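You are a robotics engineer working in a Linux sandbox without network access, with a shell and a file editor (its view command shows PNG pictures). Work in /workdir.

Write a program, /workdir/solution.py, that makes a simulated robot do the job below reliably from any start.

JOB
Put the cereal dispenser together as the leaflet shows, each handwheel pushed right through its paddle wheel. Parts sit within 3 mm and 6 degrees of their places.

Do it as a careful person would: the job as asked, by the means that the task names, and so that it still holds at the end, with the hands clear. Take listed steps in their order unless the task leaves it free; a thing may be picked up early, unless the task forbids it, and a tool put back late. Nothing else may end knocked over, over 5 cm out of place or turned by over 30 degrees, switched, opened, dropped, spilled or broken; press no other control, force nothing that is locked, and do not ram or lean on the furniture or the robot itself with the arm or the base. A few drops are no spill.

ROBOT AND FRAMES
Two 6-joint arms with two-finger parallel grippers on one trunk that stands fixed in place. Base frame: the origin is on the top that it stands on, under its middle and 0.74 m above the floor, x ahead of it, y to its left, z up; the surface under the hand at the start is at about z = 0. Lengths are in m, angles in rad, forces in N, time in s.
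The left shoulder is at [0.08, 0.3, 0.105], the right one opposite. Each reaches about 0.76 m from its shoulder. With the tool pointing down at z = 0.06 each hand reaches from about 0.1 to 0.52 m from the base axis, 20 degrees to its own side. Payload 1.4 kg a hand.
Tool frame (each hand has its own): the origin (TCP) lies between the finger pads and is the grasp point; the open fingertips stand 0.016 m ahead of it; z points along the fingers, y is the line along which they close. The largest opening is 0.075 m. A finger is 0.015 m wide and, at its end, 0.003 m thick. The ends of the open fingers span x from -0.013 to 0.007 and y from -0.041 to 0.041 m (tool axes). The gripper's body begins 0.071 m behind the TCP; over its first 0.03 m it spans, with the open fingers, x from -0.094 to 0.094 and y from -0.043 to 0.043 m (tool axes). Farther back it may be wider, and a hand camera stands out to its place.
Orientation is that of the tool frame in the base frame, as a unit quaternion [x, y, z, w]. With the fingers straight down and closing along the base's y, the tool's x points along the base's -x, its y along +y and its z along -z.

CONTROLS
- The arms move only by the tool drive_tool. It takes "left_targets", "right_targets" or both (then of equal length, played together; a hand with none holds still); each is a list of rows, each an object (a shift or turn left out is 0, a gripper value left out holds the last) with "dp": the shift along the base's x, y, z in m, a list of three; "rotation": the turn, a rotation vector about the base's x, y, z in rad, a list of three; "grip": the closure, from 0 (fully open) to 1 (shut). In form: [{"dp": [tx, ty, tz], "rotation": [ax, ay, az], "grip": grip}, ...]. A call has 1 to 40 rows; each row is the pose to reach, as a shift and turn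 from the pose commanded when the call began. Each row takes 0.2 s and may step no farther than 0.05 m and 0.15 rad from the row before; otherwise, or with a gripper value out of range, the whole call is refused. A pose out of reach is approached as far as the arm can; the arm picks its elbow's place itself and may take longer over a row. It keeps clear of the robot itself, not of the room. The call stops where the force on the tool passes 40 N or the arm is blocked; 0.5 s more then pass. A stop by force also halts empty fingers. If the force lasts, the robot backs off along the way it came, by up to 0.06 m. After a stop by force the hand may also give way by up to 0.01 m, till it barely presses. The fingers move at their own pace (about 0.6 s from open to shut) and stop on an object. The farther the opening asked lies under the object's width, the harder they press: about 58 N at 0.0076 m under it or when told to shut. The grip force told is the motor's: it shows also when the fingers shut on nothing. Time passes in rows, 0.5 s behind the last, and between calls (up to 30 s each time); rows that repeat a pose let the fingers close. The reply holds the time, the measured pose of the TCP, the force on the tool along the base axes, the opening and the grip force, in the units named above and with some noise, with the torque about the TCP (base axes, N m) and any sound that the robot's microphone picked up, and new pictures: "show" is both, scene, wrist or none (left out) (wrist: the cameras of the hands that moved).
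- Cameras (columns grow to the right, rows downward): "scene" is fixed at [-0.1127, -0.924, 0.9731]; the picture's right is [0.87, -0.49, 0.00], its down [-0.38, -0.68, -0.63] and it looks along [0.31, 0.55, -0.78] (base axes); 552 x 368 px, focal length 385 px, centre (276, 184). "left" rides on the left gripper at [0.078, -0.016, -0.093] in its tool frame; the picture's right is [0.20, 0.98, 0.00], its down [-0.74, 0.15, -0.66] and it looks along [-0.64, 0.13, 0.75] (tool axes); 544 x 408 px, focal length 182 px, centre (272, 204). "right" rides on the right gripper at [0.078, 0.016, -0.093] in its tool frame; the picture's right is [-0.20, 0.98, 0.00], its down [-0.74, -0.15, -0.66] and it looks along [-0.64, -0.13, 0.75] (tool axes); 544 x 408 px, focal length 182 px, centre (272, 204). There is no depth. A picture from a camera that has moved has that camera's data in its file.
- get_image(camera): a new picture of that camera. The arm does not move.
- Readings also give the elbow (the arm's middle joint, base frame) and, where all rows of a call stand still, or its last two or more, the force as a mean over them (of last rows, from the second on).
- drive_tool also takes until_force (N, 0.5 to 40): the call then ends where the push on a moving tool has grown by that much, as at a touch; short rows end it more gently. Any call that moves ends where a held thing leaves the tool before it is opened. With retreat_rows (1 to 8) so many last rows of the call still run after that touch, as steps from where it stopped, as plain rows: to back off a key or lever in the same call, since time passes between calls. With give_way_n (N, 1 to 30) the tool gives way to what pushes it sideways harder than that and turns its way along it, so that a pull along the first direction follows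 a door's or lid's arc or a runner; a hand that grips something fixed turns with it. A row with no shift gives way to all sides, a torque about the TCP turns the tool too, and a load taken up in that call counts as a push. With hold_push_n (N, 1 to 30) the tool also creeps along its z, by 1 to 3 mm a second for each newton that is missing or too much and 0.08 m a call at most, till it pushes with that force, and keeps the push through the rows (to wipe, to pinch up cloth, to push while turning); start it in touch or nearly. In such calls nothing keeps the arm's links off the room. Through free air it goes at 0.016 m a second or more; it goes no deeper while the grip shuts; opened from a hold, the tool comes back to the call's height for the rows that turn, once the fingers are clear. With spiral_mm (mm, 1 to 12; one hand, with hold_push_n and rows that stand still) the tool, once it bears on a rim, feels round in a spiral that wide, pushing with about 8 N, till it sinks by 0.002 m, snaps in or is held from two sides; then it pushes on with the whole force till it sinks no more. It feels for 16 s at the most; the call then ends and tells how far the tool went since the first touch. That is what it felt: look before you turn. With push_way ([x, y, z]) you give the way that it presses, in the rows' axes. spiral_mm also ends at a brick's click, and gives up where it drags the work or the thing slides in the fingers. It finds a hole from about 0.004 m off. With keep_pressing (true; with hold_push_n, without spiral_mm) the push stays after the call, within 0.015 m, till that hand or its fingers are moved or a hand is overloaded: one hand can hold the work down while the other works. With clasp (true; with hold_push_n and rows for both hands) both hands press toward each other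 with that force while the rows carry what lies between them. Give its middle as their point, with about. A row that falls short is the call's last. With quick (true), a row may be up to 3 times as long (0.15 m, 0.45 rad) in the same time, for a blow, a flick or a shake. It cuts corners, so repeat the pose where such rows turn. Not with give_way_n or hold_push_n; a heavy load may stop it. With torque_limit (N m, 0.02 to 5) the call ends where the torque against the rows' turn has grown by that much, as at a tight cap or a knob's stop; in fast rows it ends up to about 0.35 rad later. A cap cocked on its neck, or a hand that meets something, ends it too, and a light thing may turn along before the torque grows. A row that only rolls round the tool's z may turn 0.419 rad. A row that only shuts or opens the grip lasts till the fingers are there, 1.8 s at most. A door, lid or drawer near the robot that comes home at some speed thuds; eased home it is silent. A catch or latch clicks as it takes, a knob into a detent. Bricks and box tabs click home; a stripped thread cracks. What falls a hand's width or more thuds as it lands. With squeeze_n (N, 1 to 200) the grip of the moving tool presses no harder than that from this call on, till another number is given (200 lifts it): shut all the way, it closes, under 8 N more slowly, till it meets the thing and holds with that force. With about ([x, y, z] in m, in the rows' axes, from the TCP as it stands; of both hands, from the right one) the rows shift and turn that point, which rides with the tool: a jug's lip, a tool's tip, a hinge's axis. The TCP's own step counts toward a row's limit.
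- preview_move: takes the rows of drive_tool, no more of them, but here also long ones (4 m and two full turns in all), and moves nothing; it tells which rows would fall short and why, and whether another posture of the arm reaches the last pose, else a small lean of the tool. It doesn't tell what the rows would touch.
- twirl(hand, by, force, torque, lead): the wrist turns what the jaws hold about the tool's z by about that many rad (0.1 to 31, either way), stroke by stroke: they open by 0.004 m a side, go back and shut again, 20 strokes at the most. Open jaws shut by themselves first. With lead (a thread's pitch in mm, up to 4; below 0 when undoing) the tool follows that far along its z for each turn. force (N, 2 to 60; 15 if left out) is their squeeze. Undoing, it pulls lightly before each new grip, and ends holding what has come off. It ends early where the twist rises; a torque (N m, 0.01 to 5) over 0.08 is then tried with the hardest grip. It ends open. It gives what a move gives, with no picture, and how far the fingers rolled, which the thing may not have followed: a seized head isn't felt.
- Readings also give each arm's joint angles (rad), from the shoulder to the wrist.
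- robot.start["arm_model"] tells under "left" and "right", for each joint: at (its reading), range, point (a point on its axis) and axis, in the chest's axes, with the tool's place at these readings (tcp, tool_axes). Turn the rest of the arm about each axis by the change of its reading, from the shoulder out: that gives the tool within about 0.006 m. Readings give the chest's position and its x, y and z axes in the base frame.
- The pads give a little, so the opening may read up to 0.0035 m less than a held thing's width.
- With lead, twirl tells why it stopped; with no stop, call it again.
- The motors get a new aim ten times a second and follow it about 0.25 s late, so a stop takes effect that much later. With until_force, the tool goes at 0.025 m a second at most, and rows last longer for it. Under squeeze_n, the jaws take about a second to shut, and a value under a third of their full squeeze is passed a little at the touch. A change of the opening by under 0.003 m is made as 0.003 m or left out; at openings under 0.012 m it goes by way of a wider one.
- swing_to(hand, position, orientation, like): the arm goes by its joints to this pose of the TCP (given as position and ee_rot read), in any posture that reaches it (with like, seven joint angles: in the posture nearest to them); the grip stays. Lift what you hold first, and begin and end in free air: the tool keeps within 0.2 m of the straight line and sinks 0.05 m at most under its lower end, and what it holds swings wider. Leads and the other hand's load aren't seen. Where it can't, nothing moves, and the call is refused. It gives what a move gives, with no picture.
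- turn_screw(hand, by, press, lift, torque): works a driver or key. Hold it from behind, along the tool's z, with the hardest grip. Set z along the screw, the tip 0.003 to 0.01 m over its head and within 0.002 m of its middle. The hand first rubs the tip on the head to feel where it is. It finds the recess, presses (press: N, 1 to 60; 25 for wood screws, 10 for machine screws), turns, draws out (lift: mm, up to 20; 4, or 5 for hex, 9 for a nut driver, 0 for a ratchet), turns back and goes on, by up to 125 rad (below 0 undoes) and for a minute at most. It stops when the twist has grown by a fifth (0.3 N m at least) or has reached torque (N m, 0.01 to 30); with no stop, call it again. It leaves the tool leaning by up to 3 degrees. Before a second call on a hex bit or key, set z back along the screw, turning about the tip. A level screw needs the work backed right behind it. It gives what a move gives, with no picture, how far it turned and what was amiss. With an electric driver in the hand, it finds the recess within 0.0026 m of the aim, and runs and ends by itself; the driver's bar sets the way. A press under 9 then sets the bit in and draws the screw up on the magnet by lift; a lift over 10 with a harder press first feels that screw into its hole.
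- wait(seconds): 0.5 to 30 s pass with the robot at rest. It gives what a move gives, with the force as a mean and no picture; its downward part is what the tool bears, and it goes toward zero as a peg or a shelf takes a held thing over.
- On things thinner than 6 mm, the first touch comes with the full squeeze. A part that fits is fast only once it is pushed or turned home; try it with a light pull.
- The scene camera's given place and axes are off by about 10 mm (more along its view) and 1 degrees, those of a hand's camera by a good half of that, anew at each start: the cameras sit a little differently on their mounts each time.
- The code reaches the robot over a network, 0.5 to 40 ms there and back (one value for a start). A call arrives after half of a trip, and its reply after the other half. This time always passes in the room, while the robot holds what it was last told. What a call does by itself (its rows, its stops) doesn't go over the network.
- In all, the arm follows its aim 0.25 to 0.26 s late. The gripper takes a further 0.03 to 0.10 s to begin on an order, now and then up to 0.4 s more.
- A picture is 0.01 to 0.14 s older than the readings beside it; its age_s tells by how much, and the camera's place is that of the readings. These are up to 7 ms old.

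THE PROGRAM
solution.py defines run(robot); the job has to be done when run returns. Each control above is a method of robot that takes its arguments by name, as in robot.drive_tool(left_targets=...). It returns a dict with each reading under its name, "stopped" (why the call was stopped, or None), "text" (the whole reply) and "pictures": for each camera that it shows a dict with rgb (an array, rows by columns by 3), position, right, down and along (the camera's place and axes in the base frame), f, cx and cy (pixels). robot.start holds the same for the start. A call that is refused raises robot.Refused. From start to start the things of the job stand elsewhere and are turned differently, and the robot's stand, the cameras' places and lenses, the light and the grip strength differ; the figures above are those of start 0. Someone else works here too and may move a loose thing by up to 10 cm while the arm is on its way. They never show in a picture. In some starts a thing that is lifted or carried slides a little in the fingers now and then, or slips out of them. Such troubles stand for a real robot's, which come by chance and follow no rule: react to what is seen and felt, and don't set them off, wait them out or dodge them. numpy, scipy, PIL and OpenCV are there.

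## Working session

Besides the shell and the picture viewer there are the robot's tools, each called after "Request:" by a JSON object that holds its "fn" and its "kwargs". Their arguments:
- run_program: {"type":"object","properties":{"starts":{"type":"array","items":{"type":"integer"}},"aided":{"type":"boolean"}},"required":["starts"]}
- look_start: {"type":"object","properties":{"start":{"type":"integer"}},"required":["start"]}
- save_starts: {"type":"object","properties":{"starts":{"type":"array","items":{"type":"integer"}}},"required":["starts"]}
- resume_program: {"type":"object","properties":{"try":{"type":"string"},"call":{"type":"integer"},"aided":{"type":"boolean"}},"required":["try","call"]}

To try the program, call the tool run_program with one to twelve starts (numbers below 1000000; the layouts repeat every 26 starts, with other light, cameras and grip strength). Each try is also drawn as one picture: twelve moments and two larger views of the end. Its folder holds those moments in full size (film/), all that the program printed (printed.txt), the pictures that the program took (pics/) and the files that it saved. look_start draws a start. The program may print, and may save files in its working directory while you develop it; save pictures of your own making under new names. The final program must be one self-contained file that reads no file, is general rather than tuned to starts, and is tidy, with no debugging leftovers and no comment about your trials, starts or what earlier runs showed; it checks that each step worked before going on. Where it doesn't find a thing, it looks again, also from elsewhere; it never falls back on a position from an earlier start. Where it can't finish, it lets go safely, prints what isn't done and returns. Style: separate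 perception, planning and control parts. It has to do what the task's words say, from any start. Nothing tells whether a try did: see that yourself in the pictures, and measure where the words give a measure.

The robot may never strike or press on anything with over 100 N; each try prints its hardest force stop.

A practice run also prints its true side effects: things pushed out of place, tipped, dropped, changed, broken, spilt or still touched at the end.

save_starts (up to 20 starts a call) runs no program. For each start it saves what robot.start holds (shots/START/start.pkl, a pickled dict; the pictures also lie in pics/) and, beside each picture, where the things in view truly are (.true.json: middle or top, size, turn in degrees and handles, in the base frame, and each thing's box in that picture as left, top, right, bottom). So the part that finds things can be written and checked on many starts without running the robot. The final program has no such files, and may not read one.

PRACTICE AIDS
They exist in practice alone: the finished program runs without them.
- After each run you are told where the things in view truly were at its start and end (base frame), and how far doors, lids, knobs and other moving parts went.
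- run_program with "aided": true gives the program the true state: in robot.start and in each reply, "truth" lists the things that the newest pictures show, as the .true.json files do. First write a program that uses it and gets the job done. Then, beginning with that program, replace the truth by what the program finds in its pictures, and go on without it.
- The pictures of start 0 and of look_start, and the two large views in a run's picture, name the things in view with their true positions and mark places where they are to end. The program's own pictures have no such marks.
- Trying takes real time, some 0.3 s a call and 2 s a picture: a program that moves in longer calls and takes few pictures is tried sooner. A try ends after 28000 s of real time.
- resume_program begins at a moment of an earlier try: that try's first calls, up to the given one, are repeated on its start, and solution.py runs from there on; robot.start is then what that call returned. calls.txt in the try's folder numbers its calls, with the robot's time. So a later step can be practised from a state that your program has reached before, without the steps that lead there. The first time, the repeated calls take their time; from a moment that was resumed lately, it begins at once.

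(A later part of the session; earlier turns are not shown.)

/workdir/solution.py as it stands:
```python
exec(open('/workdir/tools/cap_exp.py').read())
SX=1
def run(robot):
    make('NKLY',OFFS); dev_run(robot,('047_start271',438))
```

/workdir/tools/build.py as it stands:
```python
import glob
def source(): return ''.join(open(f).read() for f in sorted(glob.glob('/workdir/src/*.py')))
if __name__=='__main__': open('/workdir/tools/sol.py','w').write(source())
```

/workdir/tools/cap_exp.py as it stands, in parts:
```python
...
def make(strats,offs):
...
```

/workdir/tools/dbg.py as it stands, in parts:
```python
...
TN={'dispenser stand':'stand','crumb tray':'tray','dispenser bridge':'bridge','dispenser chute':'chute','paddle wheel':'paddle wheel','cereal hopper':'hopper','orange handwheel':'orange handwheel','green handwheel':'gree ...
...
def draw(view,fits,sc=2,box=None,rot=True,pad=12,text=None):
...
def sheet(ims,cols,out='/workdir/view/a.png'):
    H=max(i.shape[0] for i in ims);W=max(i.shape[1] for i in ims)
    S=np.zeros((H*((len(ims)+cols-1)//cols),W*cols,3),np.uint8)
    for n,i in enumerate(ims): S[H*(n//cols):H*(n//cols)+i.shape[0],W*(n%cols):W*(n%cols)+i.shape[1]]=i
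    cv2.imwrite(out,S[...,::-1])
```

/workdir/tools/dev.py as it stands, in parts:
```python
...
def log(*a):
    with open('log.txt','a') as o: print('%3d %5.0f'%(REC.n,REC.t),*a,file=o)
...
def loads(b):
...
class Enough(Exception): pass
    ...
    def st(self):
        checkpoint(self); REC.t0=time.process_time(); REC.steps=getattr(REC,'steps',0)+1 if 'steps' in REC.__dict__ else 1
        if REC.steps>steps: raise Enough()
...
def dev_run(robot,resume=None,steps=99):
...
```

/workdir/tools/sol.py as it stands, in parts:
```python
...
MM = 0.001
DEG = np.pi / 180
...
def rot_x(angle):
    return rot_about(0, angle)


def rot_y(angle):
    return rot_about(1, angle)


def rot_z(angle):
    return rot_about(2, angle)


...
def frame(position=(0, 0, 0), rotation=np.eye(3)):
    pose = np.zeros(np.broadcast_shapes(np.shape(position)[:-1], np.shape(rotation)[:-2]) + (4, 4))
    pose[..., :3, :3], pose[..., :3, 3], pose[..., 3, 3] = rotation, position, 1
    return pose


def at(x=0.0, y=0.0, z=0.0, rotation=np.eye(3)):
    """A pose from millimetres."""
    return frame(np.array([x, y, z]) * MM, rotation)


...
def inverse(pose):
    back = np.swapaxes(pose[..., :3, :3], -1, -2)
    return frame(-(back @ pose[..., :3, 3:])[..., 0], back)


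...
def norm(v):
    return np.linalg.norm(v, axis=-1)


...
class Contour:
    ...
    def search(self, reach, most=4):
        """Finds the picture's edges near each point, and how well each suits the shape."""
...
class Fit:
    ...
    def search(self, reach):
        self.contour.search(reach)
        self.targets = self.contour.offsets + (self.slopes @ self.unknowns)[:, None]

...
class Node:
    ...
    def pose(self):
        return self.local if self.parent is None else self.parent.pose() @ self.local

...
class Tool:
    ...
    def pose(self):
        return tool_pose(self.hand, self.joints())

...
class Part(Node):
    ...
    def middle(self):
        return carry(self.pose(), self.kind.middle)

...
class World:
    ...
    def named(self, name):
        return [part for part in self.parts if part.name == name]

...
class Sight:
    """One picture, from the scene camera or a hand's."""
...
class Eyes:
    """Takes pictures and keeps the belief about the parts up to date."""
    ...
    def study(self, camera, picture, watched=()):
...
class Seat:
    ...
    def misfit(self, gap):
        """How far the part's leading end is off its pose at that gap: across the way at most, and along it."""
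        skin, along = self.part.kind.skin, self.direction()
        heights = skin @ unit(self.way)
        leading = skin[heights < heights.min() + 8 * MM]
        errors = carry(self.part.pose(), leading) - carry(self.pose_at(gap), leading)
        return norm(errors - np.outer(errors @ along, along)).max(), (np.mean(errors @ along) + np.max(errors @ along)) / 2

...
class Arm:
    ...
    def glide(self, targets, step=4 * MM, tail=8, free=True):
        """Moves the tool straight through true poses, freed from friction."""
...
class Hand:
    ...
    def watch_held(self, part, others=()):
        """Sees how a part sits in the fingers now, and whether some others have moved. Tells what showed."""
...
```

View /workdir/view/a.png

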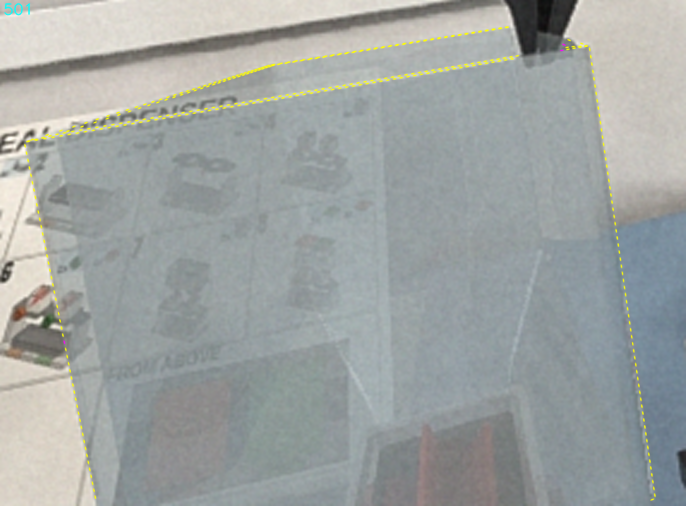

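```bash
cd /workdir && export OMP_NUM_THREADS=1 OPENBLAS_NUM_THREADS=1 && cat > tools/hb3.py <<'E'
"""direct hopper-vs-chute measure through the wall"""
exec(open('/workdir/tools/dev.py').read())
import re
scr=Sight.screens
def screens(self,part):
    held=[p for p in self.world.held() if p.kind.shape.clear and p is not part]
    for p in held: p.known=False
    r=scr(self,part)
    for p in held: p.known=True
    return r
ims=[]
for d in sorted(sum([glob.glob('/workdir/runs/%s*'%r) for r in sys.argv[1:]],[])):
    L=open(d+'/log.txt').read().split('\n'); cur=None; n=0
    for l in L:
        w=l.split()
        if 'MOVE' in l:
            cur=re.search('left|right',l)[0] if 'hopper' in l and 'seat' in l else None; n=0
        elif cur and 'look '+cur in l:
            raw=open(d+'/look_%d_%s.pkl'%(int(w[0]),cur),'rb').read()
            W,cam,pic,wat,T=loads(raw)
            if not W.held(): continue
            n+=1
            if n!=4: continue
            out=''
            for mode in (0,1):
                W,cam,pic,wat,T=loads(raw); pic['rgb']=cv2.imdecode(pic['rgb'],1)
                Sight.screens=screens if mode else scr
                s=Eyes(None,W).study(cam,pic,wat)
                p=W.held()[0]; S=W.named('stand')[0].pose(); C=W.cameras[cam].pose()
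                ch=min(W.named('chute'),key=lambda c:norm(c.middle()-p.middle()))
                c=[t for t in T or [] if TN.get(t['name'])==p.name]; st=[t for t in T if 'stand' in t['name']]; cc=[t for t in T or [] if TN.get(t['name'])=='chute']
                if not c or not st or not cc: continue
                t=min(c,key=lambda t:norm(np.array(t['centre'])-p.middle())); tc=min(cc,key=lambda t:norm(np.array(t['centre'])-ch.middle())); ST=frame((*st[0]['centre'][:2],0),rot_z(st[0]['yaw']*DEG))
                e=ST[:3,:3].T@(np.array(t['centre'])-tc['centre'])-S[:3,:3].T@(p.middle()-ch.middle())
                out+=' | %s'%(e/MM).round(1)
                if mode:
                    f=s.fits.get(ch); out+=' ch %s'%(f and '%.2f/%d'%(f.support,f.size))
                    ims.append(draw(s.view,[x for q,x in s.fits.items() if q in(p,ch)],1,None,text=w[0]))
            print(d.split('/')[-1],w[0],'lean %d'%(np.arccos(-p.parent.pose()[2,2])/DEG),out)
sheet(ims[:9],3)
E
python3 tools/hb3.py 047_start271 047_start276 047_start281 047_start283 047_start28 047_start270 2>&1 | uniq | head -60
```

```text
047_start270 382 lean 39  | [-0.4 -3.   1.6] | [-0.6 -3.3  1.8] ch None
047_start270 421 lean 39  | [ 0.5 -2.1  0.6] | [ 0.6 -2.2  0.5] ch None
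047_start271 415 lean 49  | [-0.4 -3.  -0.4] | [-0.4 -3.  -0.4] ch None
047_start271 457 lean 49  | [-0.5 -3.6 -0.3] | [-1.  -5.5 -0.3] ch None
047_start271 507 lean 49  | [ 0.7 -2.7 -0.6] | [-0.1 -5.  -0.5] ch None
047_start271 545 lean 50  | [-0.7 -3.8 -0.3] | [-0.1 -5.3 -0.3] ch None
047_start271 608 lean 50  | [ 0.6 -1.1  1.7] | [ 0.5 -0.6  1.1] ch 0.40/197
047_start276 423 lean 45  | [-0.8 -2.7 -8.8] | [-0.8 -2.7 -8.8] ch None
047_start276 454 lean 48  | [ 0.  -0.3 -5.2] | [-0.  -0.3 -5.2] ch None
047_start276 506 lean 48  | [-0.1 -3.8  0.2] | [-0.1 -3.8  0.2] ch None
047_start276 564 lean 39  | [ 0.1 -2.   0.1] | [-0.5 -4.8  0.2] ch None
047_start280 398 lean 39  | [-1.8 -2.1  0.6] | [-1.8 -2.1  0.5] ch None
047_start280 431 lean 39  | [ 1.  -1.3  0.7] | [ 0.3 -2.3 -0.1] ch None
047_start281 371 lean 37  | [-1.2 -2.   0.6] | [-1.2 -2.   0.6] ch None
047_start281 407 lean 38  | [ 0.5 -4.3  0.5] | [-0.2 -5.3  0.6] ch None
047_start281 459 lean 39  | [ 1.1 -1.8  0.5] | [ 1.2 -1.6  0.4] ch None
047_start281 371 lean 37  | [-1.2 -2.   0.6] | [-1.2 -2.   0.6] ch None
047_start281 407 lean 38  | [ 0.5 -4.3  0.5] | [-0.2 -5.3  0.6] ch None
047_start281 459 lean 39  | [ 1.1 -1.8  0.5] | [ 1.2 -1.6  0.4] ch None
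047_start283 427 lean 39  | [-1.5 -1.5  0.9] | [-1.5 -1.5  0.8] ch None
047_start283 480 lean 40  | [ 0.  -1.3  1.5] | [-0.1 -1.5  1.5] ch None
047_start283 509 lean 39  | [ 0.2 -6.1  0.1] | [ 0.6 -5.5  0. ] ch None
047_start283 427 lean 39  | [-1.5 -1.5  0.9] | [-1.5 -1.5  0.8] ch None
047_start283 480 lean 40  | [ 0.  -1.3  1.5] | [-0.1 -1.5  1.5] ch None
047_start283 509 lean 39  | [ 0.2 -6.1  0.1] | [ 0.6 -5.5  0. ] ch None
```

View /workdir/view/a.png

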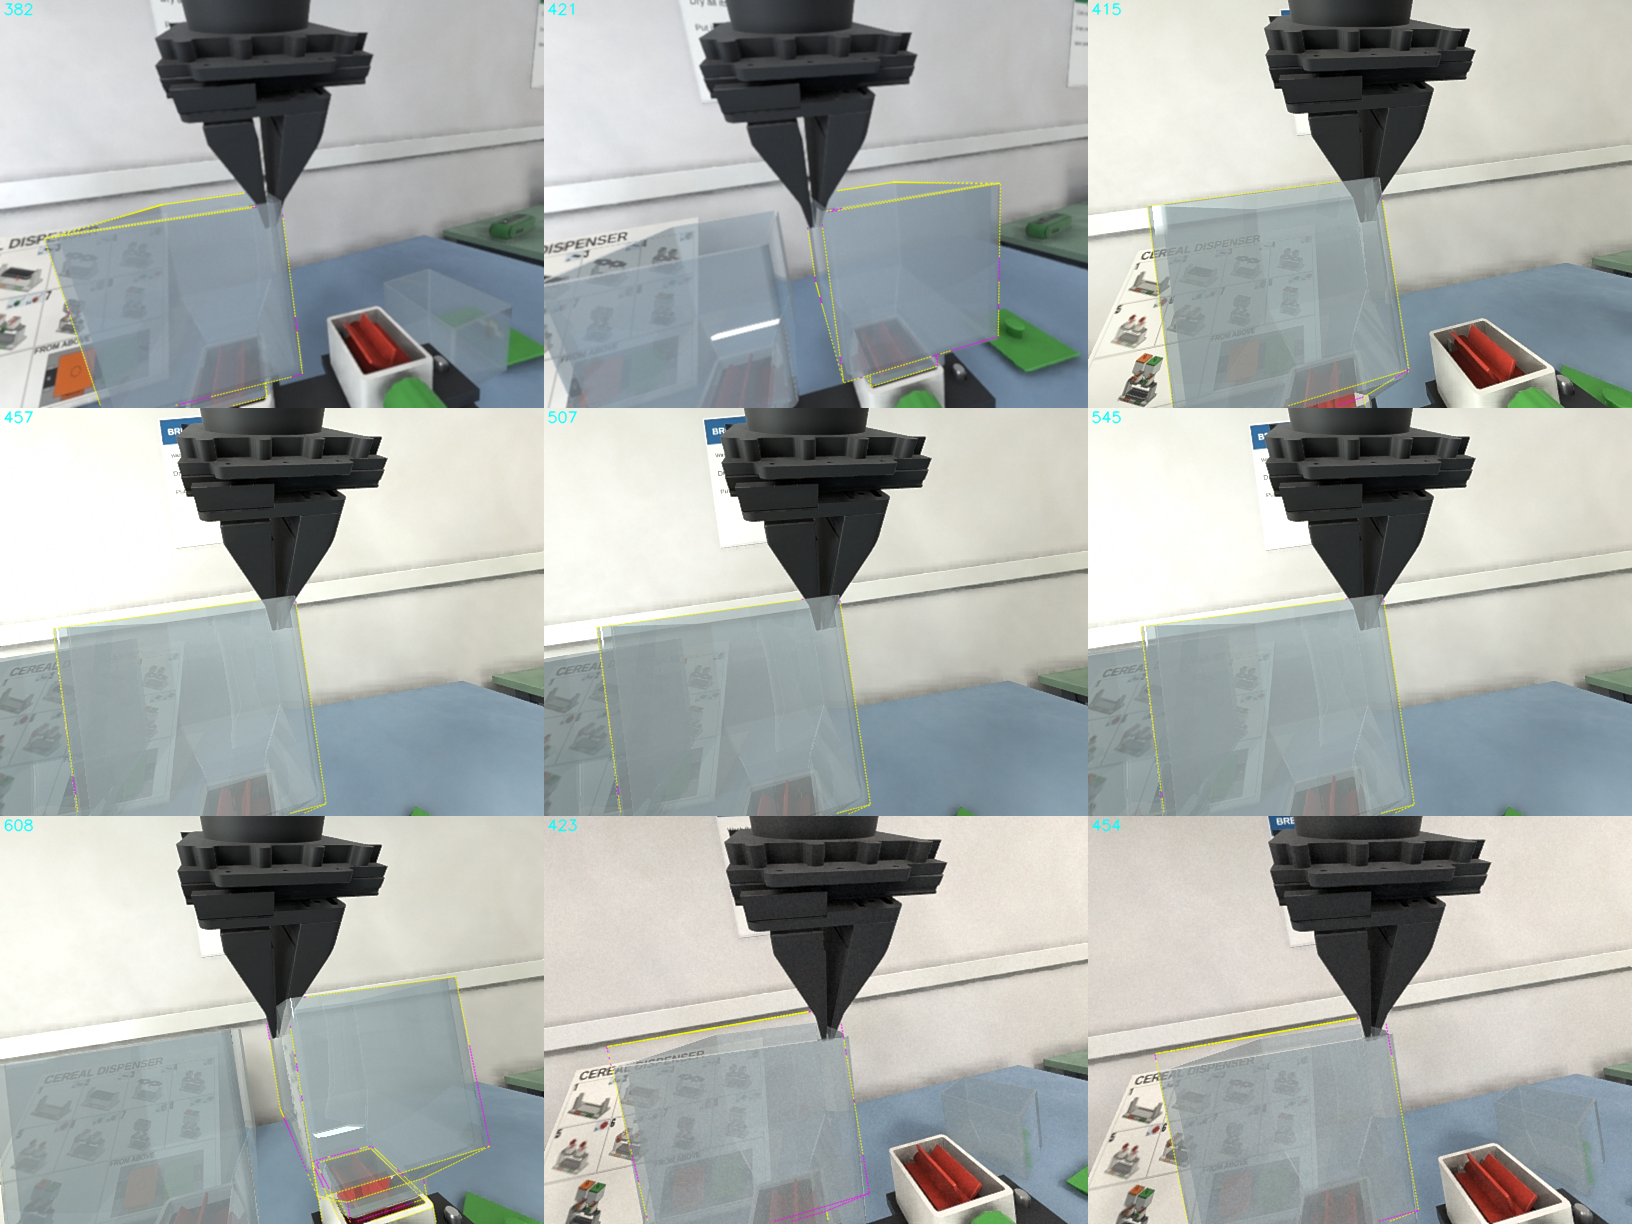

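```bash
cd /workdir && cat tools/cap_exp.py; cat solution.py; cat tools/ed.py; tools/lg 047_start270 40 130 | grep -v 'look left\|CHECK' | cut -c1-150 | head -90
```

```text
"""capture range experiments with x, y and yaw biases"""
exec(open('/workdir/tools/dev.py').read())
LAST={}
def rel(self,part,seat):
    T=REC.T; t=min([t for t in T if TN.get(t['name'])==part.name],key=lambda t:norm(t['centre']-part.middle()))
    sp=seat.support.part; c=[x for x in T if TN.get(x['name'])==sp.name and x is not t and norm(x['centre']-sp.middle())<.04]
    if c: LAST['s']=c[0]
    s=LAST['s']; want=carry(seat.local,part.kind.middle)-sp.kind.middle
    if sp.name=='stand': want[2]=0.026-0.065
    return (sp.pose()[:3,:3].T@(np.array(t['centre'])-s['centre'])-want)/MM,(t['yaw']-s['yaw']+45)%90-45,t['tilt'],s
NOTE=[]
def make(strats,offs):
  def insert(self,part,seat):
    front,supports=lambda: seat.pose_at(norm(seat.way))@inverse(part.local),seat.place().supports
    v,_=self.vantage(part,seat); self.go(v); self.watch_held(part,supports[-1:]); self.go(front(),settle=True)
    ready=seat.depth+5*MM; es=[]
    for _ in range(3):
        self.arm.glide([seat.pose_at(ready)@inverse(part.local)]); self.watch_held(part)
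        e,yaw,_,s0=rel(self,part,seat); now=inverse(seat.pose())@part.pose()
        es.append(np.r_[e[:2]-carry(now,part.kind.middle)[:2]/MM,yaw-rot_log(now[:3,:3])[2]/DEG])
    bias=np.mean(es,0); print('natural bias',bias); keep=seat.local; score={}
    for o in offs:
        out='%s:'%(o,)
        for name in strats:
            d=np.array(o)-bias; seat.local=keep@at(d[0],d[1],0,rot_z(d[2]*DEG)); seat.attempts=0; n=REC.n
            try:
                self.arm.glide([seat.pose_at(ready)@inverse(part.local)])
                ok=globals()['strat_'+name](self,part,seat)
            except Trouble as t: ok=str(t)[:30]
            self.look([part]); seat.local=keep; e,yaw,tilt,s=rel(self,part,seat); good=e[2]<1.6
            score[name]=score.get(name,0)+good
            out+='  %s%s %s'%(name,'+' if good else '-',REC.n-n)+('' if good else '(%d %d %d y%d)'%(*e.round(),yaw))+('' if ok==good else ' says %s'%ok)+(' sup t%d'%s['tilt'] if s['tilt']>2 else '')+(' '+NOTE.pop() if NOTE else '')
            self.withdraw((ready-seat.misfit(0.0)[1])*seat.direction())
        print(out)
    print(score,'of',len(offs)); raise Enough()
  Hand.insert=insert
def strat_N(self,part,seat): return self.engage(part,seat)
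def nest2(self,part,seat,half,sides,rise,inward,push,dip):
    half=np.array(half); sides=np.array(sides); corner=at(*sides*half); depth=seat.depth/MM
    def target(outward,height,rise):
        slopes=sides*rise/(2*half)
        return seat.pose()@corner@at(*sides*outward,height,rot_x(-slopes[1])@rot_y(slopes[0]))@inverse(corner)@inverse(part.local)
    inward=np.array(inward)
    self.arm.glide([target(-inward,depth+4,rise)],tail=3)
    self.arm.glide([target(-inward,depth-dip,rise),target(push,depth-dip,rise)],step=1.5*MM,tail=2,free=False)
    self.arm.glide([target(push,0,0),target(0,-2.5,0)],step=1.5*MM,tail=4,free=False)
    self.watch_held(part)
    return seat.misfit(0.0)[1]<seat.slack
def sides_of(self,part,seat):
    hand=inverse(seat.pose())@self.tool.pose()
    return np.where(hand[:2,3]>0,1,-1),np.where(hand[:2,2]>0,1,-1)
def strat_K(self,part,seat): return nest2(self,part,seat,(25.5,25.5),(SX,1),5,(4.5,3.5),4.5,4.5)
def strat_L(self,part,seat): return nest2(self,part,seat,(25.5,25.5),(SX,-1),5,(4.5,3.5),4.5,4.5)
def wiggle(self,part,seat,gap,inner,outer,yaw):
    count=int(3.5*(inner+outer)/(1.3*MM))+2; a=np.linspace(0,7,count); r=np.linspace(inner,outer,count)
    poses=seat.pose_at(gap)@frame(np.c_[r*np.cos(a),r*np.sin(a),0*a],rot_z(yaw*np.sin(2*np.pi*np.arange(count)/7)))@inverse(part.local)
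    self.arm.drive(self.arm.trembling(np.array([self.arm.readings_for(p) for p in [*poses,seat.pose_at(gap)@inverse(part.local)]]),2))
def strat_Y(self,part,seat):
    self.arm.glide([seat.pose_at(3*MM)@inverse(part.local)],step=2*MM,tail=3,free=False)
    for inner,outer in ((1,2.5),(2.5,4),(4,5.5)):
        wiggle(self,part,seat,2.5*MM,inner*MM,outer*MM,3.5*DEG)
        if seat.misfit(0.0)[1]<3.5*MM: break
    self.arm.glide([seat.pose_at(-2.5*MM)@inverse(part.local)],step=2*MM,tail=5,free=False)
    self.watch_held(part)
    return seat.misfit(0.0)[1]<seat.slack
OFFS=[(0,0,0),(0,0,3),(3,0,0),(-3,0,-2),(0,3,2),(0,-3,0),(0,-3,3),(2.5,2.5,-3),(-2.5,-2.5,-2),(-2.5,2.5,1),(2.5,-2.5,-1),(0,-4.5,1)]
exec(open('/workdir/tools/cap_exp.py').read())
SX=1
def run(robot):
    make('NKLY',OFFS); dev_run(robot,('047_start271',438))
def sub(f,a,b,c=1):
    f='/workdir/src/'+f+'.py' if '/' not in f else f
    s=open(f).read(); assert a in s,(f,a); open(f,'w').write(s.replace(a,b,c))
def cut(f,a,b,new):
    """replace from the start of a up to (not including) b"""
    f='/workdir/src/'+f+'.py'; s=open(f).read(); i=s.index(a); j=s.index(b,i+1) if b else len(s); open(f,'w').write(s[:i]+new+s[j:])
/workdir/runs/047_start270
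 41 89 grip 0 -> 17.8
 43 90 look right st 0.46/420
 61 110 look right st 0.35/375
 63 112 grip 30 -> 30.0
 65 116 look right st 0.53/309
 65 116 DONE stand T [ 0. 0. 65.] yaw 0 tilt 0 z [0.0, 0.13] bel [ 0. -0. 2.] st [0.299, -0.296]
 65 116 MOVE tray right 0.9 seat [-80. 43. 68. 68. 90. 99.] [ 8. 3. 120. 55. 89. -76.] plan 4s
 67 128 look right tr 0.46/224
 69 132 look right tr 0.54/185
 71 136 look right tr 0.57/177
 72 140 TEXT stopped in row 19 (right hand): the force on the tool passed its limit at 40 N (the readings are from after the stop); the commanded pose
 74 142 grip 30 -> 30.0
 75 145 TROUBLE the right arm stopped in row 19 (right hand): the force on the tool passed its limit at 40 N (the readings are from after the stop); t
 76 145 look scene 
 76 145 MOVE tray right 1.5 seat [-74. 45. 62. 68. 80. -74.] [ 5. -16. 136. 57. 80. -78.] plan 1s
 78 153 look right tr 0.62/165
 80 158 look right tr 0.52/344
 82 164 grip 0 -> 2.4
 84 168 look right tr 0.58/291
 86 175 look scene 
 87 175 look right st 0.44/450 tr 0.70/222
 89 178 look right st 0.49/208 tr 0.64/223
 91 184 misfit@9 1.3 0.3 [ 0.3 -1.2 0.2 -0.2 -0. -0. ]
 92 187 misfit@9 1.7 -0.7 [ 0.5 -1.5 -0.8 -0.3 0. -0.1]
 93 189 misfit@10 0.7 -0.6 [-0.5 -0.1 -0.7 -0. 0.1 0.1]
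 94 189 look right tr 0.61/223
 94 189 misfit@10 1.7 -0.0 [-1. 0.9 -0.2 0.2 0.2 0.2]
 95 192 misfit@10 1.2 -0.9 [ 0.3 -1.1 -1.1 -0.5 0.1 -0.1]
 96 192 look right tr 0.61/223
 96 192 misfit@10 1.1 -1.1 [-0.3 -0.9 -1.3 -0.4 0.1 0.1]
102 205 look right tr 0.62/222
102 205 misfit@0 4.2 5.0 [-1.1 3.7 4.2 1.8 -0.2 0.2]
102 205 misfit@0 4.2 5.0 [-1.1 3.7 4.2 1.8 -0.2 0.2]
104 210 misfit@9 0.6 0.5 [ 0.4 0.5 0.1 0.3 -0.3 -0. ]
105 210 look right tr 0.60/225
105 210 misfit@9 0.8 -0.5 [ 0.1 0.3 -0.8 -0. -0.3 0.3]
111 223 look right tr 0.52/273
111 223 misfit@0 4.3 6.1 [-0.4 4.1 5.1 1.7 -0.5 0.2]
111 223 misfit@0 4.3 6.1 [-0.4 4.1 5.1 1.7 -0.5 0.2]
113 227 misfit@9 0.3 0.7 [-0.2 0.1 0.6 0.1 -0.1 0.1]
114 227 look right tr 0.54/276
114 227 misfit@9 1.4 -0.4 [-0.7 -0.3 -0.7 -0.5 -0.1 0.4]
115 230 misfit@9 0.7 -0.5 [-0.4 -0. -0.7 -0.2 0.1 0.2]
116 230 look right tr 0.54/275
116 230 misfit@9 1.0 -0.7 [-0.6 0.1 -0.9 -0.4 0. 0.3]
122 243 look right tr 0.53/275
122 243 misfit@0 4.5 6.0 [-0.4 4.3 5.1 2. -0.3 0.1]
122 243 misfit@0 4.5 6.0 [-0.4 4.3 5.1 2. -0.3 0.1]
124 248 misfit@9 1.0 0.8 [ 0.9 -0. 0.6 0.2 -0.2 -0.1]
125 250 misfit@9 0.8 -0.2 [-0.1 -0.4 -0.2 -0.1 0. -0.2]
126 250 look right tr 0.55/275
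126 250 misfit@9 1.4 -1.0 [-1. -0.6 -1.4 -0.6 0.2 0.2]
127 253 misfit@10 1.4 -1.1 [-0.8 -0.9 -1.4 -0.4 0.3 0.1]
128 256 misfit@10 2.5 0.4 [-2. -0.3 0.3 -0.2 0.1 0.4]
129 258 misfit@10 1.0 -0.2 [-0.8 -0.4 -0.5 -0.2 0.2 0.1]
130 258 look right tr 0.55/275
130 258 misfit@10 1.4 -0.1 [-1.1 -0.2 -0.3 -0.2 0.2 0.2]
```

```bash
cd /workdir && cat tools/lg; awk '$1>=96 && $1<=102' runs/047_start270/log.txt | cut -c1-150; for r in 262 269 271 272 276 280 281 283; do echo $r; awk '/MOVE tray.*seat/{f=1} /DONE tray/{if(f)exit} f' runs/047_start$r/log.txt | grep -B6 -m1 'misfit@0' | grep -v look | cut -c1-120; done; grep -h 'MOVE tray.*seat' runs/047*/log.txt; grep CHECKPOINT runs/047_start270/log.txt | head -5
```

```text
#!/bin/bash
# lg [run] [from] : compact log
d=$(ls -d /workdir/runs/${1:-}* | head -1); [ -z "$1" ] && d=$(ls -d /workdir/runs/* | tail -1)
echo $d; awk -v a=${2:-0} -v b=${3:-99999} '$1>=a && $1<=b' $d/log.txt | grep -v -E "${X:-glide err|CHECKPOINT|plan 0}" | sed 's/np.float64//g;s/  */ /g' | cut -c1-${W:-150} | head -${N:-70}
 96   192  look right  tr 0.61/223
 96   192    misfit@10 1.1 -1.1 [-0.3 -0.9 -1.3 -0.4  0.1  0.1]
 97   195   glide err [-0.7 -1.1  0.2] [-0.4  0.2  0.2] F [1.1, 0.3, -0.6]
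 98   198   glide err [-0.2 -1.   3. ] [-0.3 -0.4  0.2] F [-0.9, 0.0, 0.9]
 99   200   glide err [6.2 2.3 3.9] [ 0.1 -1.3  0.2] F [2.1, 3.9, 2.5]
100   203   glide err [5.3 2.3 4.5] [ 0.6 -1.4  0.4] F [0.6, 1.3, 0.9]
101   205   glide err [1.5 1.1 3.8] [ 0.3 -0.8  0.4] F [-0.6, -1.4, 1.5]
102   205  look right  tr 0.62/222
102   205    misfit@0 4.2 5.0 [-1.1  3.7  4.2  1.8 -0.2  0.2]
102   205    misfit@0 4.2 5.0 [-1.1  3.7  4.2  1.8 -0.2  0.2]
262
100   201   glide err [-0.9  0.8 -1.1] [0.2 0.7 0.4] F [0.2, 0.2, -1.7]
101   203   glide err [-1.3  0.2  2.7] [0.5 0.2 0.2] F [0.3, -0.1, 1.6]
102   206   glide err [ 4.4 -2.1  3.1] [ 0.2 -1.2 -0.2] F [0.0, -1.6, -0.8]
103   209   glide err [ 3.7 -2.1  3.8] [-1.1 -1.6 -0.3] F [-2.1, -0.5, -0.1]
104   211   glide err [1.2 0.1 4.1] [-0.  -1.1 -0.2] F [0.8, 1.6, 1.6]
105   211    misfit@0 2.6 2.8 [ 1.   2.   1.9  1.4  0.4 -0.3]
269
 92   170   glide err [ 2.2 -1.8  0.1] [-0.2 -0.2  0.1] F [1.9, -0.1, -1.2]
 93   173   glide err [-0.3 -1.2  2. ] [-0.1 -0.4  0.2] F [-0.7, 0.1, -0.8]
 94   176   glide err [-5.8  0.8  1.6] [ 0.1  0.7 -0.3] F [-3.9, 0.3, -1.3]
 95   179   glide err [-4.4  1.7  5. ] [ 0.9  0.7 -0.1] F [-0.1, -0.8, 0.8]
 96   181   glide err [-0.5 -1.4  4.8] [ 0.6 -0.3 -0.1] F [-0.1, -0.9, 1.7]
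 97   181    misfit@0 1.8 2.8 [ 1.  -0.9  1.8  0.1 -1.2 -0.3]
271
137   259   glide err [-2.2  1.9 -1.2] [0.3 0.8 0.3] F [0.4, -0.2, -0.3]
138   262   glide err [-1.9  1.7  1. ] [0.4 0.6 0.1] F [1.1, 0.2, -1.0]
139   264   glide err [ 4.5 -2.6  3.3] [-0.6 -1.1  0.2] F [1.4, -1.8, 0.7]
140   268   glide err [ 3.6 -2.3  3.9] [-1.2 -1.4 -0.4] F [0.4, 0.6, 0.4]
141   269   glide err [0.4 0.5 2.3] [-0.4 -0.6 -0.5] F [-0.5, -0.6, 0.3]
142   269    misfit@0 1.5 1.0 [-0.5  0.8  0.3  1.4 -0.2 -0.3]
272
 81   173   glide err [-1.6  0.4 -2.3] [0.2 1.  0.3] F [0.6, 1.1, -1.9]
 82   176   glide err [-0.9  0.9  3.9] [0.4 0.3 0.1] F [-1.7, -1.9, 2.3]
 83   178   glide err [ 3.8 -1.5  4.6] [ 0.1 -0.9 -0.3] F [0.7, -1.5, 3.8]
 84   181   glide err [ 2.4 -2.   3.7] [-0.3 -1.3 -0.3] F [-2.2, -1.0, 0.5]
 85   183   glide err [ 0.5 -0.3  2.3] [-0.1 -0.3 -0.3] F [-2.4, -0.6, -0.4]
 86   183    misfit@0 2.3 -0.2 [ 0.5  1.9 -0.4  0.4 -0.1 -0.2]
276
147   303   glide err [-0.1  1.8  1.2] [ 0.7  0.1 -0.2] F [1.2, -0.4, -0.7]
148   306   glide err [-0.1  2.1  2.5] [ 1.  -0.4 -0.2] F [-2.4, 1.3, 0.4]
149   308   glide err [ 4.2 -2.8  4.9] [-0.3 -1.6 -0.1] F [-2.0, -2.5, 0.4]
150   311   glide err [ 3.2 -2.7  4.2] [-0.4 -1.  -0.6] F [-2.0, 0.5, 0.3]
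151   313   glide err [0.3 1.1 2.6] [ 0.2 -0.1 -0.5] F [-1.1, 0.4, 0.0]
152   313    misfit@0 1.6 0.7 [-1.   0.4  0.3  0.3  0.3 -0.4]
280
 93   177   glide err [-0.2 -0.4 -0.2] [ 0.3  0.7 -0.2] F [2.5, 1.5, -0.7]
 94   180   glide err [-0.6 -1.4  1.9] [ 0.3 -0.1 -0.4] F [-0.1, 0.1, -0.5]
 95   182   glide err [ 4.1 -2.5  2.3] [-0.3 -0.8 -0. ] F [3.3, -0.3, -1.1]
 96   185   glide err [ 3.  -2.6  2.1] [-0.5 -1.3 -0.4] F [-1.0, -0.9, -0.4]
 97   187   glide err [ 0.5 -0.5  1.5] [-0.3 -0.4 -0.4] F [-0.8, 0.8, -0.7]
 98   187    misfit@0 2.3 0.3 [ 0.8  1.8 -0.5  1.1 -0.5 -0.2]
281
144   296   glide err [1.9 0.9 2.2] [-0.1 -1.  -0.3] F [-0.4, 0.2, -2.0]
145   299   glide err [0.9 0.  2.4] [-0.1 -0.5 -0.2] F [0.0, -0.1, -1.4]
146   302   glide err [-4.9  2.1  1.4] [ 0.3  0.4 -0.3] F [-2.0, 0.5, -0.8]
147   304   glide err [-3.2  2.8  1.5] [1.2 1.1 0.2] F [0.4, 1.4, 0.0]
148   306   glide err [0.  1.9 1.3] [0.6 0.5 0.2] F [1.7, 0.8, -0.2]
149   306    misfit@0 2.1 -0.0 [ 0.1  1.2 -0.5 -0.5 -0.3  0.5]
283
114   215   glide err [-2.5 -1.3 -0.9] [0.2 0.3 0.2] F [-0.2, -1.4, -1.6]
115   218   glide err [-2.  -2.6  2.7] [-0.8  0.4  0.2] F [0.9, -0.1, 2.8]
116   220   glide err [4.1 3.8 5. ] [ 0.6 -1.2  0.1] F [0.0, 2.8, 0.6]
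117   223   glide err [4.  3.  4.5] [ 0.7 -1.4 -0.2] F [-1.4, 1.6, -0.9]
118   225   glide err [ 0.2 -0.4  3.1] [ 0.3 -0.5 -0. ] F [0.2, -0.9, 1.5]
119   225    misfit@0 1.5 0.8 [ 0.5  1.2  0.4  0.7  0.1 -0.1]
 82   155 MOVE tray right 0.6 seat [-55.  31.  88.  60.  90. -74.] [ 51.   2. 121.  55.  89. -49.] plan 3s
 72   122 MOVE tray right 1.7 seat [-60.  42.  69.  55.  86. -55.] [ -9.  14. 106.  56.  99.  71.] plan 2s
 65   116 MOVE tray right 0.9 seat [-80.  43.  68.  68.  90.  99.] [  8.   3. 120.  55.  89. -76.] plan 4s
 76   145 MOVE tray right 1.5 seat [-74.  45.  62.  68.  80. -74.] [  5. -16. 136.  57.  80. -78.] plan 1s
141   275 MOVE tray right 0.4 seat [  2. -19. 133.  62.  77. -81.] [ -2.   2. 120.  59. 102.  95.] plan 0s
119   214 MOVE tray right 0.5 seat [-61.  22. 101.  56.  90. -62.] [ 38.  -2. 126.  55.  89. -57.] plan 6s
 61   121 MOVE tray right 0.5 seat [-72.  37.  78.  63.  90. -38.] [ 34.  -4. 127.  55.  90. -60.] plan 5s
119   240 MOVE tray right 1.9 seat [-78.  43.  69.  59.  90.  95.] [-12. -11. 133.  56.  90.  78.] plan 0s
 71   120 MOVE tray right 2.0 seat [-60.  45.  66.  58.  98. -99.] [ 30.   5. 121.  58.  98. -60.] plan 6s
122   243 MOVE tray right 0.6 seat [-87.  24.  98.  56.  90.  78.] [ 34.   9. 114.  56.  90. -69.] plan 3s
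 93   162 MOVE tray right 1.2 seat [-47.  46.  62.  66.  81. -58.] [ 32.  -7. 129.  52.  80. -64.] plan 6s
 17    32 CHECKPOINT 
 33    68 CHECKPOINT 
 65   116 CHECKPOINT 
 76   145 CHECKPOINT 
141   275 CHECKPOINT 
```

```bash
cd /workdir && python3 tools/build.py && cat > solution.py <<'E'
exec(open('/workdir/tools/cap_exp.py').read())
def nest3(self,part,seat,steps):
    half = np.abs(part.kind.skin).max(0)[:2] / MM
    sides = np.where(inverse(part.local)[:2, 3] < 0, -1, 1)
    corner = at(*sides * half)
    def target(outward, height, rise):
        slopes = sides * rise / (2 * half)
        tipped = corner @ at(*sides * outward, height, rot_x(-slopes[1]) @ rot_y(slopes[0])) @ inverse(corner)
        return seat.pose() @ tipped @ inverse(part.local)
    for step in steps:
        self.arm.glide([target(*step)], step=2 * MM, tail=3, free=False)
    self.watch_held(part)
    return seat.misfit(0.0)[1] < seat.slack
def strat_B(self,part,seat): return nest3(self,part,seat,((-5,8,7.5),(-5,-1.5,7.5),(6,-1.5,7.5),(5.5,-1.5,0),(0,-2.5,0)))
def strat_C(self,part,seat): return nest3(self,part,seat,((-5,8,7.5),(-5,-1,7.5),(6,0,7.5),(5,0,0),(0,-2.5,0)))
def run(robot):
    make('NBC',[(0,0,0),(2.5,2.5,0),(-2.5,2.5,1),(2.5,-2.5,-1),(-2.5,-2.5,0),(0,3.5,-1),(0,-3.5,1)]); dev_run(robot,('047_start270',76))
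E
grep -n 'tray' runs/047_start270/calls.txt | head -2; sed -n 74,79p runs/047_start270/calls.txt
```

```text
74 141.9 s drive_tool
75 145.4 s drive_tool
76 145.4 s get_image
77 153.2 s drive_tool
78 153.2 s get_image
79 157.6 s drive_tool
```

Request:
{"fn": "resume_program", "kwargs": {"try": "047_start270", "call": 76, "aided": true}}

```text
start 270: the program ran to its end; ended at 600 s after 206 calls; force stops 2, the hardest at 40 N; side effects: cd tray is still touched; picture: runs/049_start270/film.png
truly, at the start (base frame, m): dispenser stand middle [0.281, -0.296, 0.065], turned -99.0 degrees; crumb tray middle [0.199, -0.778, 0.01], turned 1.0 degrees; dispenser bridge middle [0.236, 0.173, 0.006], turned -8.0 degrees; dispenser chute middle [0.205, -0.094, 0.033], turned -95.0 degrees; paddle wheel middle [0.174, -0.014, 0.019], turned -92.0 degrees; orange handwheel middle [0.217, 0.062, 0.017], turned -90.0 degrees; cereal hopper middle [0.332, -0.08, 0.065], turned -87.0 degrees; orange hopper lid middle [0.347, 0.04, 0.016], turned -86.0 degrees; dispenser chute middle [0.112, -0.474, 0.033], turned -74.0 degrees; paddle wheel middle [0.156, -0.579, 0.019], turned -93.0 degrees; green handwheel middle [0.217, -0.662, 0.017], turned -90.0 degrees; cereal hopper middle [0.347, -0.515, 0.065], turned -90.0 degrees; green hopper lid middle [0.361, -0.64, 0.016], turned -96.0 degrees; dispenser leaflet middle [0.586, 0.094, 0.133], turned -93.0 degrees; card deck middle [0.585, 0.62, 0.01], turned -83.0 degrees
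truly, at the end (base frame, m): dispenser stand middle [0.299, -0.296, 0.065], turned -97.0 degrees; crumb tray middle [0.3, -0.296, 0.032], turned 84.0 degrees; dispenser bridge middle [0.17, 0.142, 0.006], turned 10.0 degrees; dispenser chute middle [0.205, -0.094, 0.033], turned -95.0 degrees; cereal hopper middle [0.332, -0.08, 0.065], turned -87.0 degrees; orange hopper lid middle [0.347, 0.04, 0.016], turned -86.0 degrees; dispenser chute middle [0.112, -0.474, 0.033], turned -74.0 degrees; paddle wheel middle [0.156, -0.579, 0.019], turned -93.0 degrees; green handwheel middle [0.217, -0.662, 0.017], turned -90.0 degrees; cereal hopper middle [0.347, -0.515, 0.065], turned -90.0 degrees; green hopper lid middle [0.361, -0.64, 0.016], turned -96.0 degrees
natural bias [-0.59 -0.61  0.9 ]
(0, 0, 0):  N- 8(-1 5 3 y0)  B- 5(1 -2 6 y0) says the right arm stopped in row 1  C+ 8
(2.5, 2.5, 0):  N- 8(0 8 4 y0)  B- 8(-1 8 4 y1)  C- 8(1 8 4 y0)
(-2.5, 2.5, 1):  N- 8(-1 7 5 y1)  B- 8(-3 8 5 y2)  C- 8(-4 1 3 y0)
(2.5, -2.5, -1):  N- 8(0 4 5 y-1)  B- 8(4 0 3 y0)  C- 8(4 -1 4 y-1)
(-2.5, -2.5, 0):  N+ 8 says False  B+ 8 says False  C+ 8 says False
(0, 3.5, -1):  N- 8(0 13 4 y-1)  B+ 8 says False  C+ 8 says False
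(0, -3.5, 1):  N+ 8 says False  B+ 8 says False  C+ 8 says False
{'N': np.int64(2), 'B': np.int64(3), 'C': np.int64(4)} of 7
```

```bash
cd /workdir && X='CHECKP' N=75 tools/lg 049 86 135; cat tools/mvs.py
```

```text
/workdir/runs/049_start270
 86 175 look scene 
 87 175 look right st 0.43/441 tr 0.70/219
 89 178 look right st 0.48/214 tr 0.64/218
 91 184 glide err [-2.5 -0.1 -0.5] [-0.2 0.5 -0.2] F [0.2, 0.6, -1.6]
 92 184 look right tr 0.60/219
 93 186 glide err [-1.4 -0.1 0. ] [-0.2 0.4 0.1] F [0.8, 1.3, -2.1]
 94 186 look right tr 0.62/219
 95 189 glide err [ 0.7 0.6 -0.6] [ 0.1 -0.1 0.2] F [-1.7, 0.4, -0.7]
 96 189 look right tr 0.64/219
 97 192 glide err [-0.5 0.6 -0.3] [0. 0.2 0.8] F [1.7, 0.8, 0.0]
 98 195 glide err [-0.2 0.1 -0.4] [-0.1 0.1 0.4] F [1.2, 0.0, -0.3]
 99 197 glide err [1.7 0.4 4. ] [ 0.2 -0.8 0.5] F [-0.5, -0.7, 4.1]
100 200 glide err [6.7 2. 4.2] [ 0.2 -1.3 0.2] F [3.5, 3.8, 2.5]
101 203 glide err [5.9 2.8 5.5] [ 1. -1.3 0.4] F [0.8, -0.7, 2.7]
102 205 glide err [2.6 1.1 4.1] [ 0.8 -1.3 0.2] F [-0.9, -4.6, 2.7]
103 205 look right tr 0.62/212 !ch 0.33/67
103 205 misfit@0 5.5 5.7 [-1.1 5.3 4.7 2.3 -0.2 0.1]
104 205 look right tr 0.62/212
104 205 misfit@0 7.5 5.9 [-0.4 6. 4.9 2.4 -0.2 -0.8]
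105 207 glide err [ 0.2 -0.4 -2.3] [0.1 0.1 0. ] F [0.7, -1.0, -1.3]
106 210 glide err [-0.3 -0.2 -0.2] [-0.1 -0.2 -0.4] F [1.0, 1.3, -1.2]
107 212 glide err [-1. 0. -0.1] [-0.2 0.5 -0. ] F [0.2, -1.0, -1.5]
108 215 glide err [0.3 0.1 2.6] [ 0.2 -0.1 -0.1] F [-2.3, -0.3, -0.5]
109 218 TEXT stopped in row 12 (right hand): the force on the tool passed its limit at 40 N (the readings are from after the stop); the commanded pose
110 218 look right tr 0.57/272
110 218 misfit@0 4.0 11.4 [ 2.6 -0.3 8.3 6.9 -0.8 -0.9]
111 220 glide err [-0.1 0.1 -0. ] [ 0.1 -0.1 0.1] F [-0.9, 0.5, -1.6]
112 223 glide err [-3.2 -1.3 -1.7] [-0.5 0.9 -0.3] F [1.5, 0.4, 0.1]
113 226 glide err [-1.7 -0.9 -1.3] [-0.4 0.9 -0.3] F [0.3, 0.0, -1.5]
114 228 glide err [-1.5 -0.9 1.9] [-0.3 0.4 -0.3] F [2.0, 1.2, 1.7]
115 230 glide err [4.6 2.5 3. ] [ 0.8 -1. 0.1] F [1.9, 3.6, 1.4]
116 233 glide err [2.2 2.4 2.3] [ 0.9 -0.7 0.5] F [-1.1, -0.7, -0.1]
117 236 glide err [-2.2 -0.2 2.4] [0. 0.2 0.6] F [-1.6, -1.4, 0.4]
118 236 look right tr 0.56/271 !ch 0.31/76
118 236 misfit@0 1.4 1.6 [-0.2 0.1 1.2 0.6 -0.3 0.6]
119 236 LOST chute right [194. -96. 33.] T [-189. -117.9 33. ] yaw 2 tilt 0 z [0.0, 0.066] bel [-2. 1. -0.] st [0.299, -0.296]
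119 236 look right tr 0.55/271 !ch 0.31/75
119 236 misfit@0 1.3 1.6 [ 0.4 0.7 1.2 0.6 -0.3 -0.3]
120 238 glide err [-0.9 -0.8 -2.3] [-0. 0.7 -0.2] F [1.6, 0.2, -1.0]
121 241 glide err [-2. -0.7 -1.2] [-0.1 0.3 -0.3] F [-1.2, 0.9, -2.1]
122 243 glide err [-0.7 -0.4 -1.1] [-0.1 0.5 -0.1] F [-0.1, 0.3, -1.4]
123 246 glide err [ 0.5 -0.6 4.4] [-0.1 0. -0.1] F [-0.9, 0.8, 1.1]
124 249 glide err [7.5 3.9 5.3] [ 0.9 -1.4 0.3] F [-0.1, 5.6, 3.7]
125 252 glide err [5.9 4.1 4.9] [ 1.2 -1.8 0.6] F [-1.3, 0.6, 2.4]
126 254 glide err [3.5 2.8 4.8] [ 1.4 -1.5 0.6] F [-0.1, -1.0, 3.5]
127 254 look right tr 0.56/268 !pawh 0.00/115
127 254 misfit@0 6.9 7.9 [-1.9 6.1 6.6 2.5 -0.5 0.3]
128 254 LOST paddle wheel right [164. -16. 19.] T [ 298.3 -107.4 19. ] yaw 4 tilt 90 z [0.0, 0.038] bel [-565. -48. -1.] st [0.299, -0.296]
128 254 look right tr 0.57/268 !pawh 0.00/115
128 254 misfit@0 10.3 7.8 [ 1.3 9.3 6.5 2.5 -0.5 -0.6]
129 256 glide err [ 0.4 -0.2 -0.6] [0. 0. 0.] F [-0.3, 1.4, -0.7]
130 259 glide err [-1.3 -0.4 -0.4] [-0.4 0.1 -0.1] F [-2.6, 2.6, -1.4]
131 262 glide err [-0.5 -0. -1.6] [ 0.1 0.6 -0. ] F [2.4, 1.3, -0.9]
132 264 glide err [ 0.4 -0. 3.2] [0.2 0.1 0. ] F [1.3, 0.4, 1.9]
133 267 glide err [8.2 4.3 3.8] [ 1.1 -2. 0.5] F [0.5, 2.2, 2.3]
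134 270 glide err [7.1 4.2 5.3] [ 1.6 -2.2 0.6] F [-1.2, 0.7, 1.5]
135 272 glide err [3.4 2.3 5.9] [ 1.2 -1.4 0.7] F [-4.9, 0.1, 1.8]
import pickle,numpy as np,sys,glob
f=open(min(glob.glob('/workdir/runs/%s*'%sys.argv[1]),key=len)+'/moves.pkl','rb')
while True:
    try: n,kw,r=pickle.load(f)
    except EOFError: break
    if int(sys.argv[2])<=n<=int(sys.argv[3]):
        h='left' if 'left_targets' in kw else 'right'
        print(n,h,len(kw[h+'_targets']),np.round(r[h+'_position'],4),r[h+'_contact_force'],r[h+'_torque'],r[h+'_finger_gap'],np.round(np.array(r[h+'_joint angles'])*57.3,0),(r['stopped'] or '')[:30])
        if len(sys.argv)>4: print(np.round([np.r_[t['dp']]*1000 for t in kw[h+'_targets']]).astype(int).tolist())
```

```bash
cd /workdir && export OMP_NUM_THREADS=1 && COLS=3 python3 tools/relook.py 049 $(grep 'look right' runs/049*/log.txt | awk '$1>92{print $1}' | sed -n '3p;4p;5p;9p;10p;22p' | paste -sd,) 1
```

```text
103 br 0.50/47 !ch 0.33/67 !pawh 0.05/3 st 0.51/228 tr 0.62/212
104 br 0.53/47 ch 0.34/67 st 0.50/228 tr 0.62/212
110 br 0.55/50 ch 0.35/52 !pawh 0.07/13 st 0.46/207 tr 0.57/272
128 br 0.35/57 !orha 0.04/25 !pawh 0.00/115 st 0.48/225 tr 0.57/268
136 !br 0.30/67 !orha 0.01/29 st 0.47/184 tr 0.56/271
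190 !orha 0.00/31 st 0.50/184 tr 0.48/271
```

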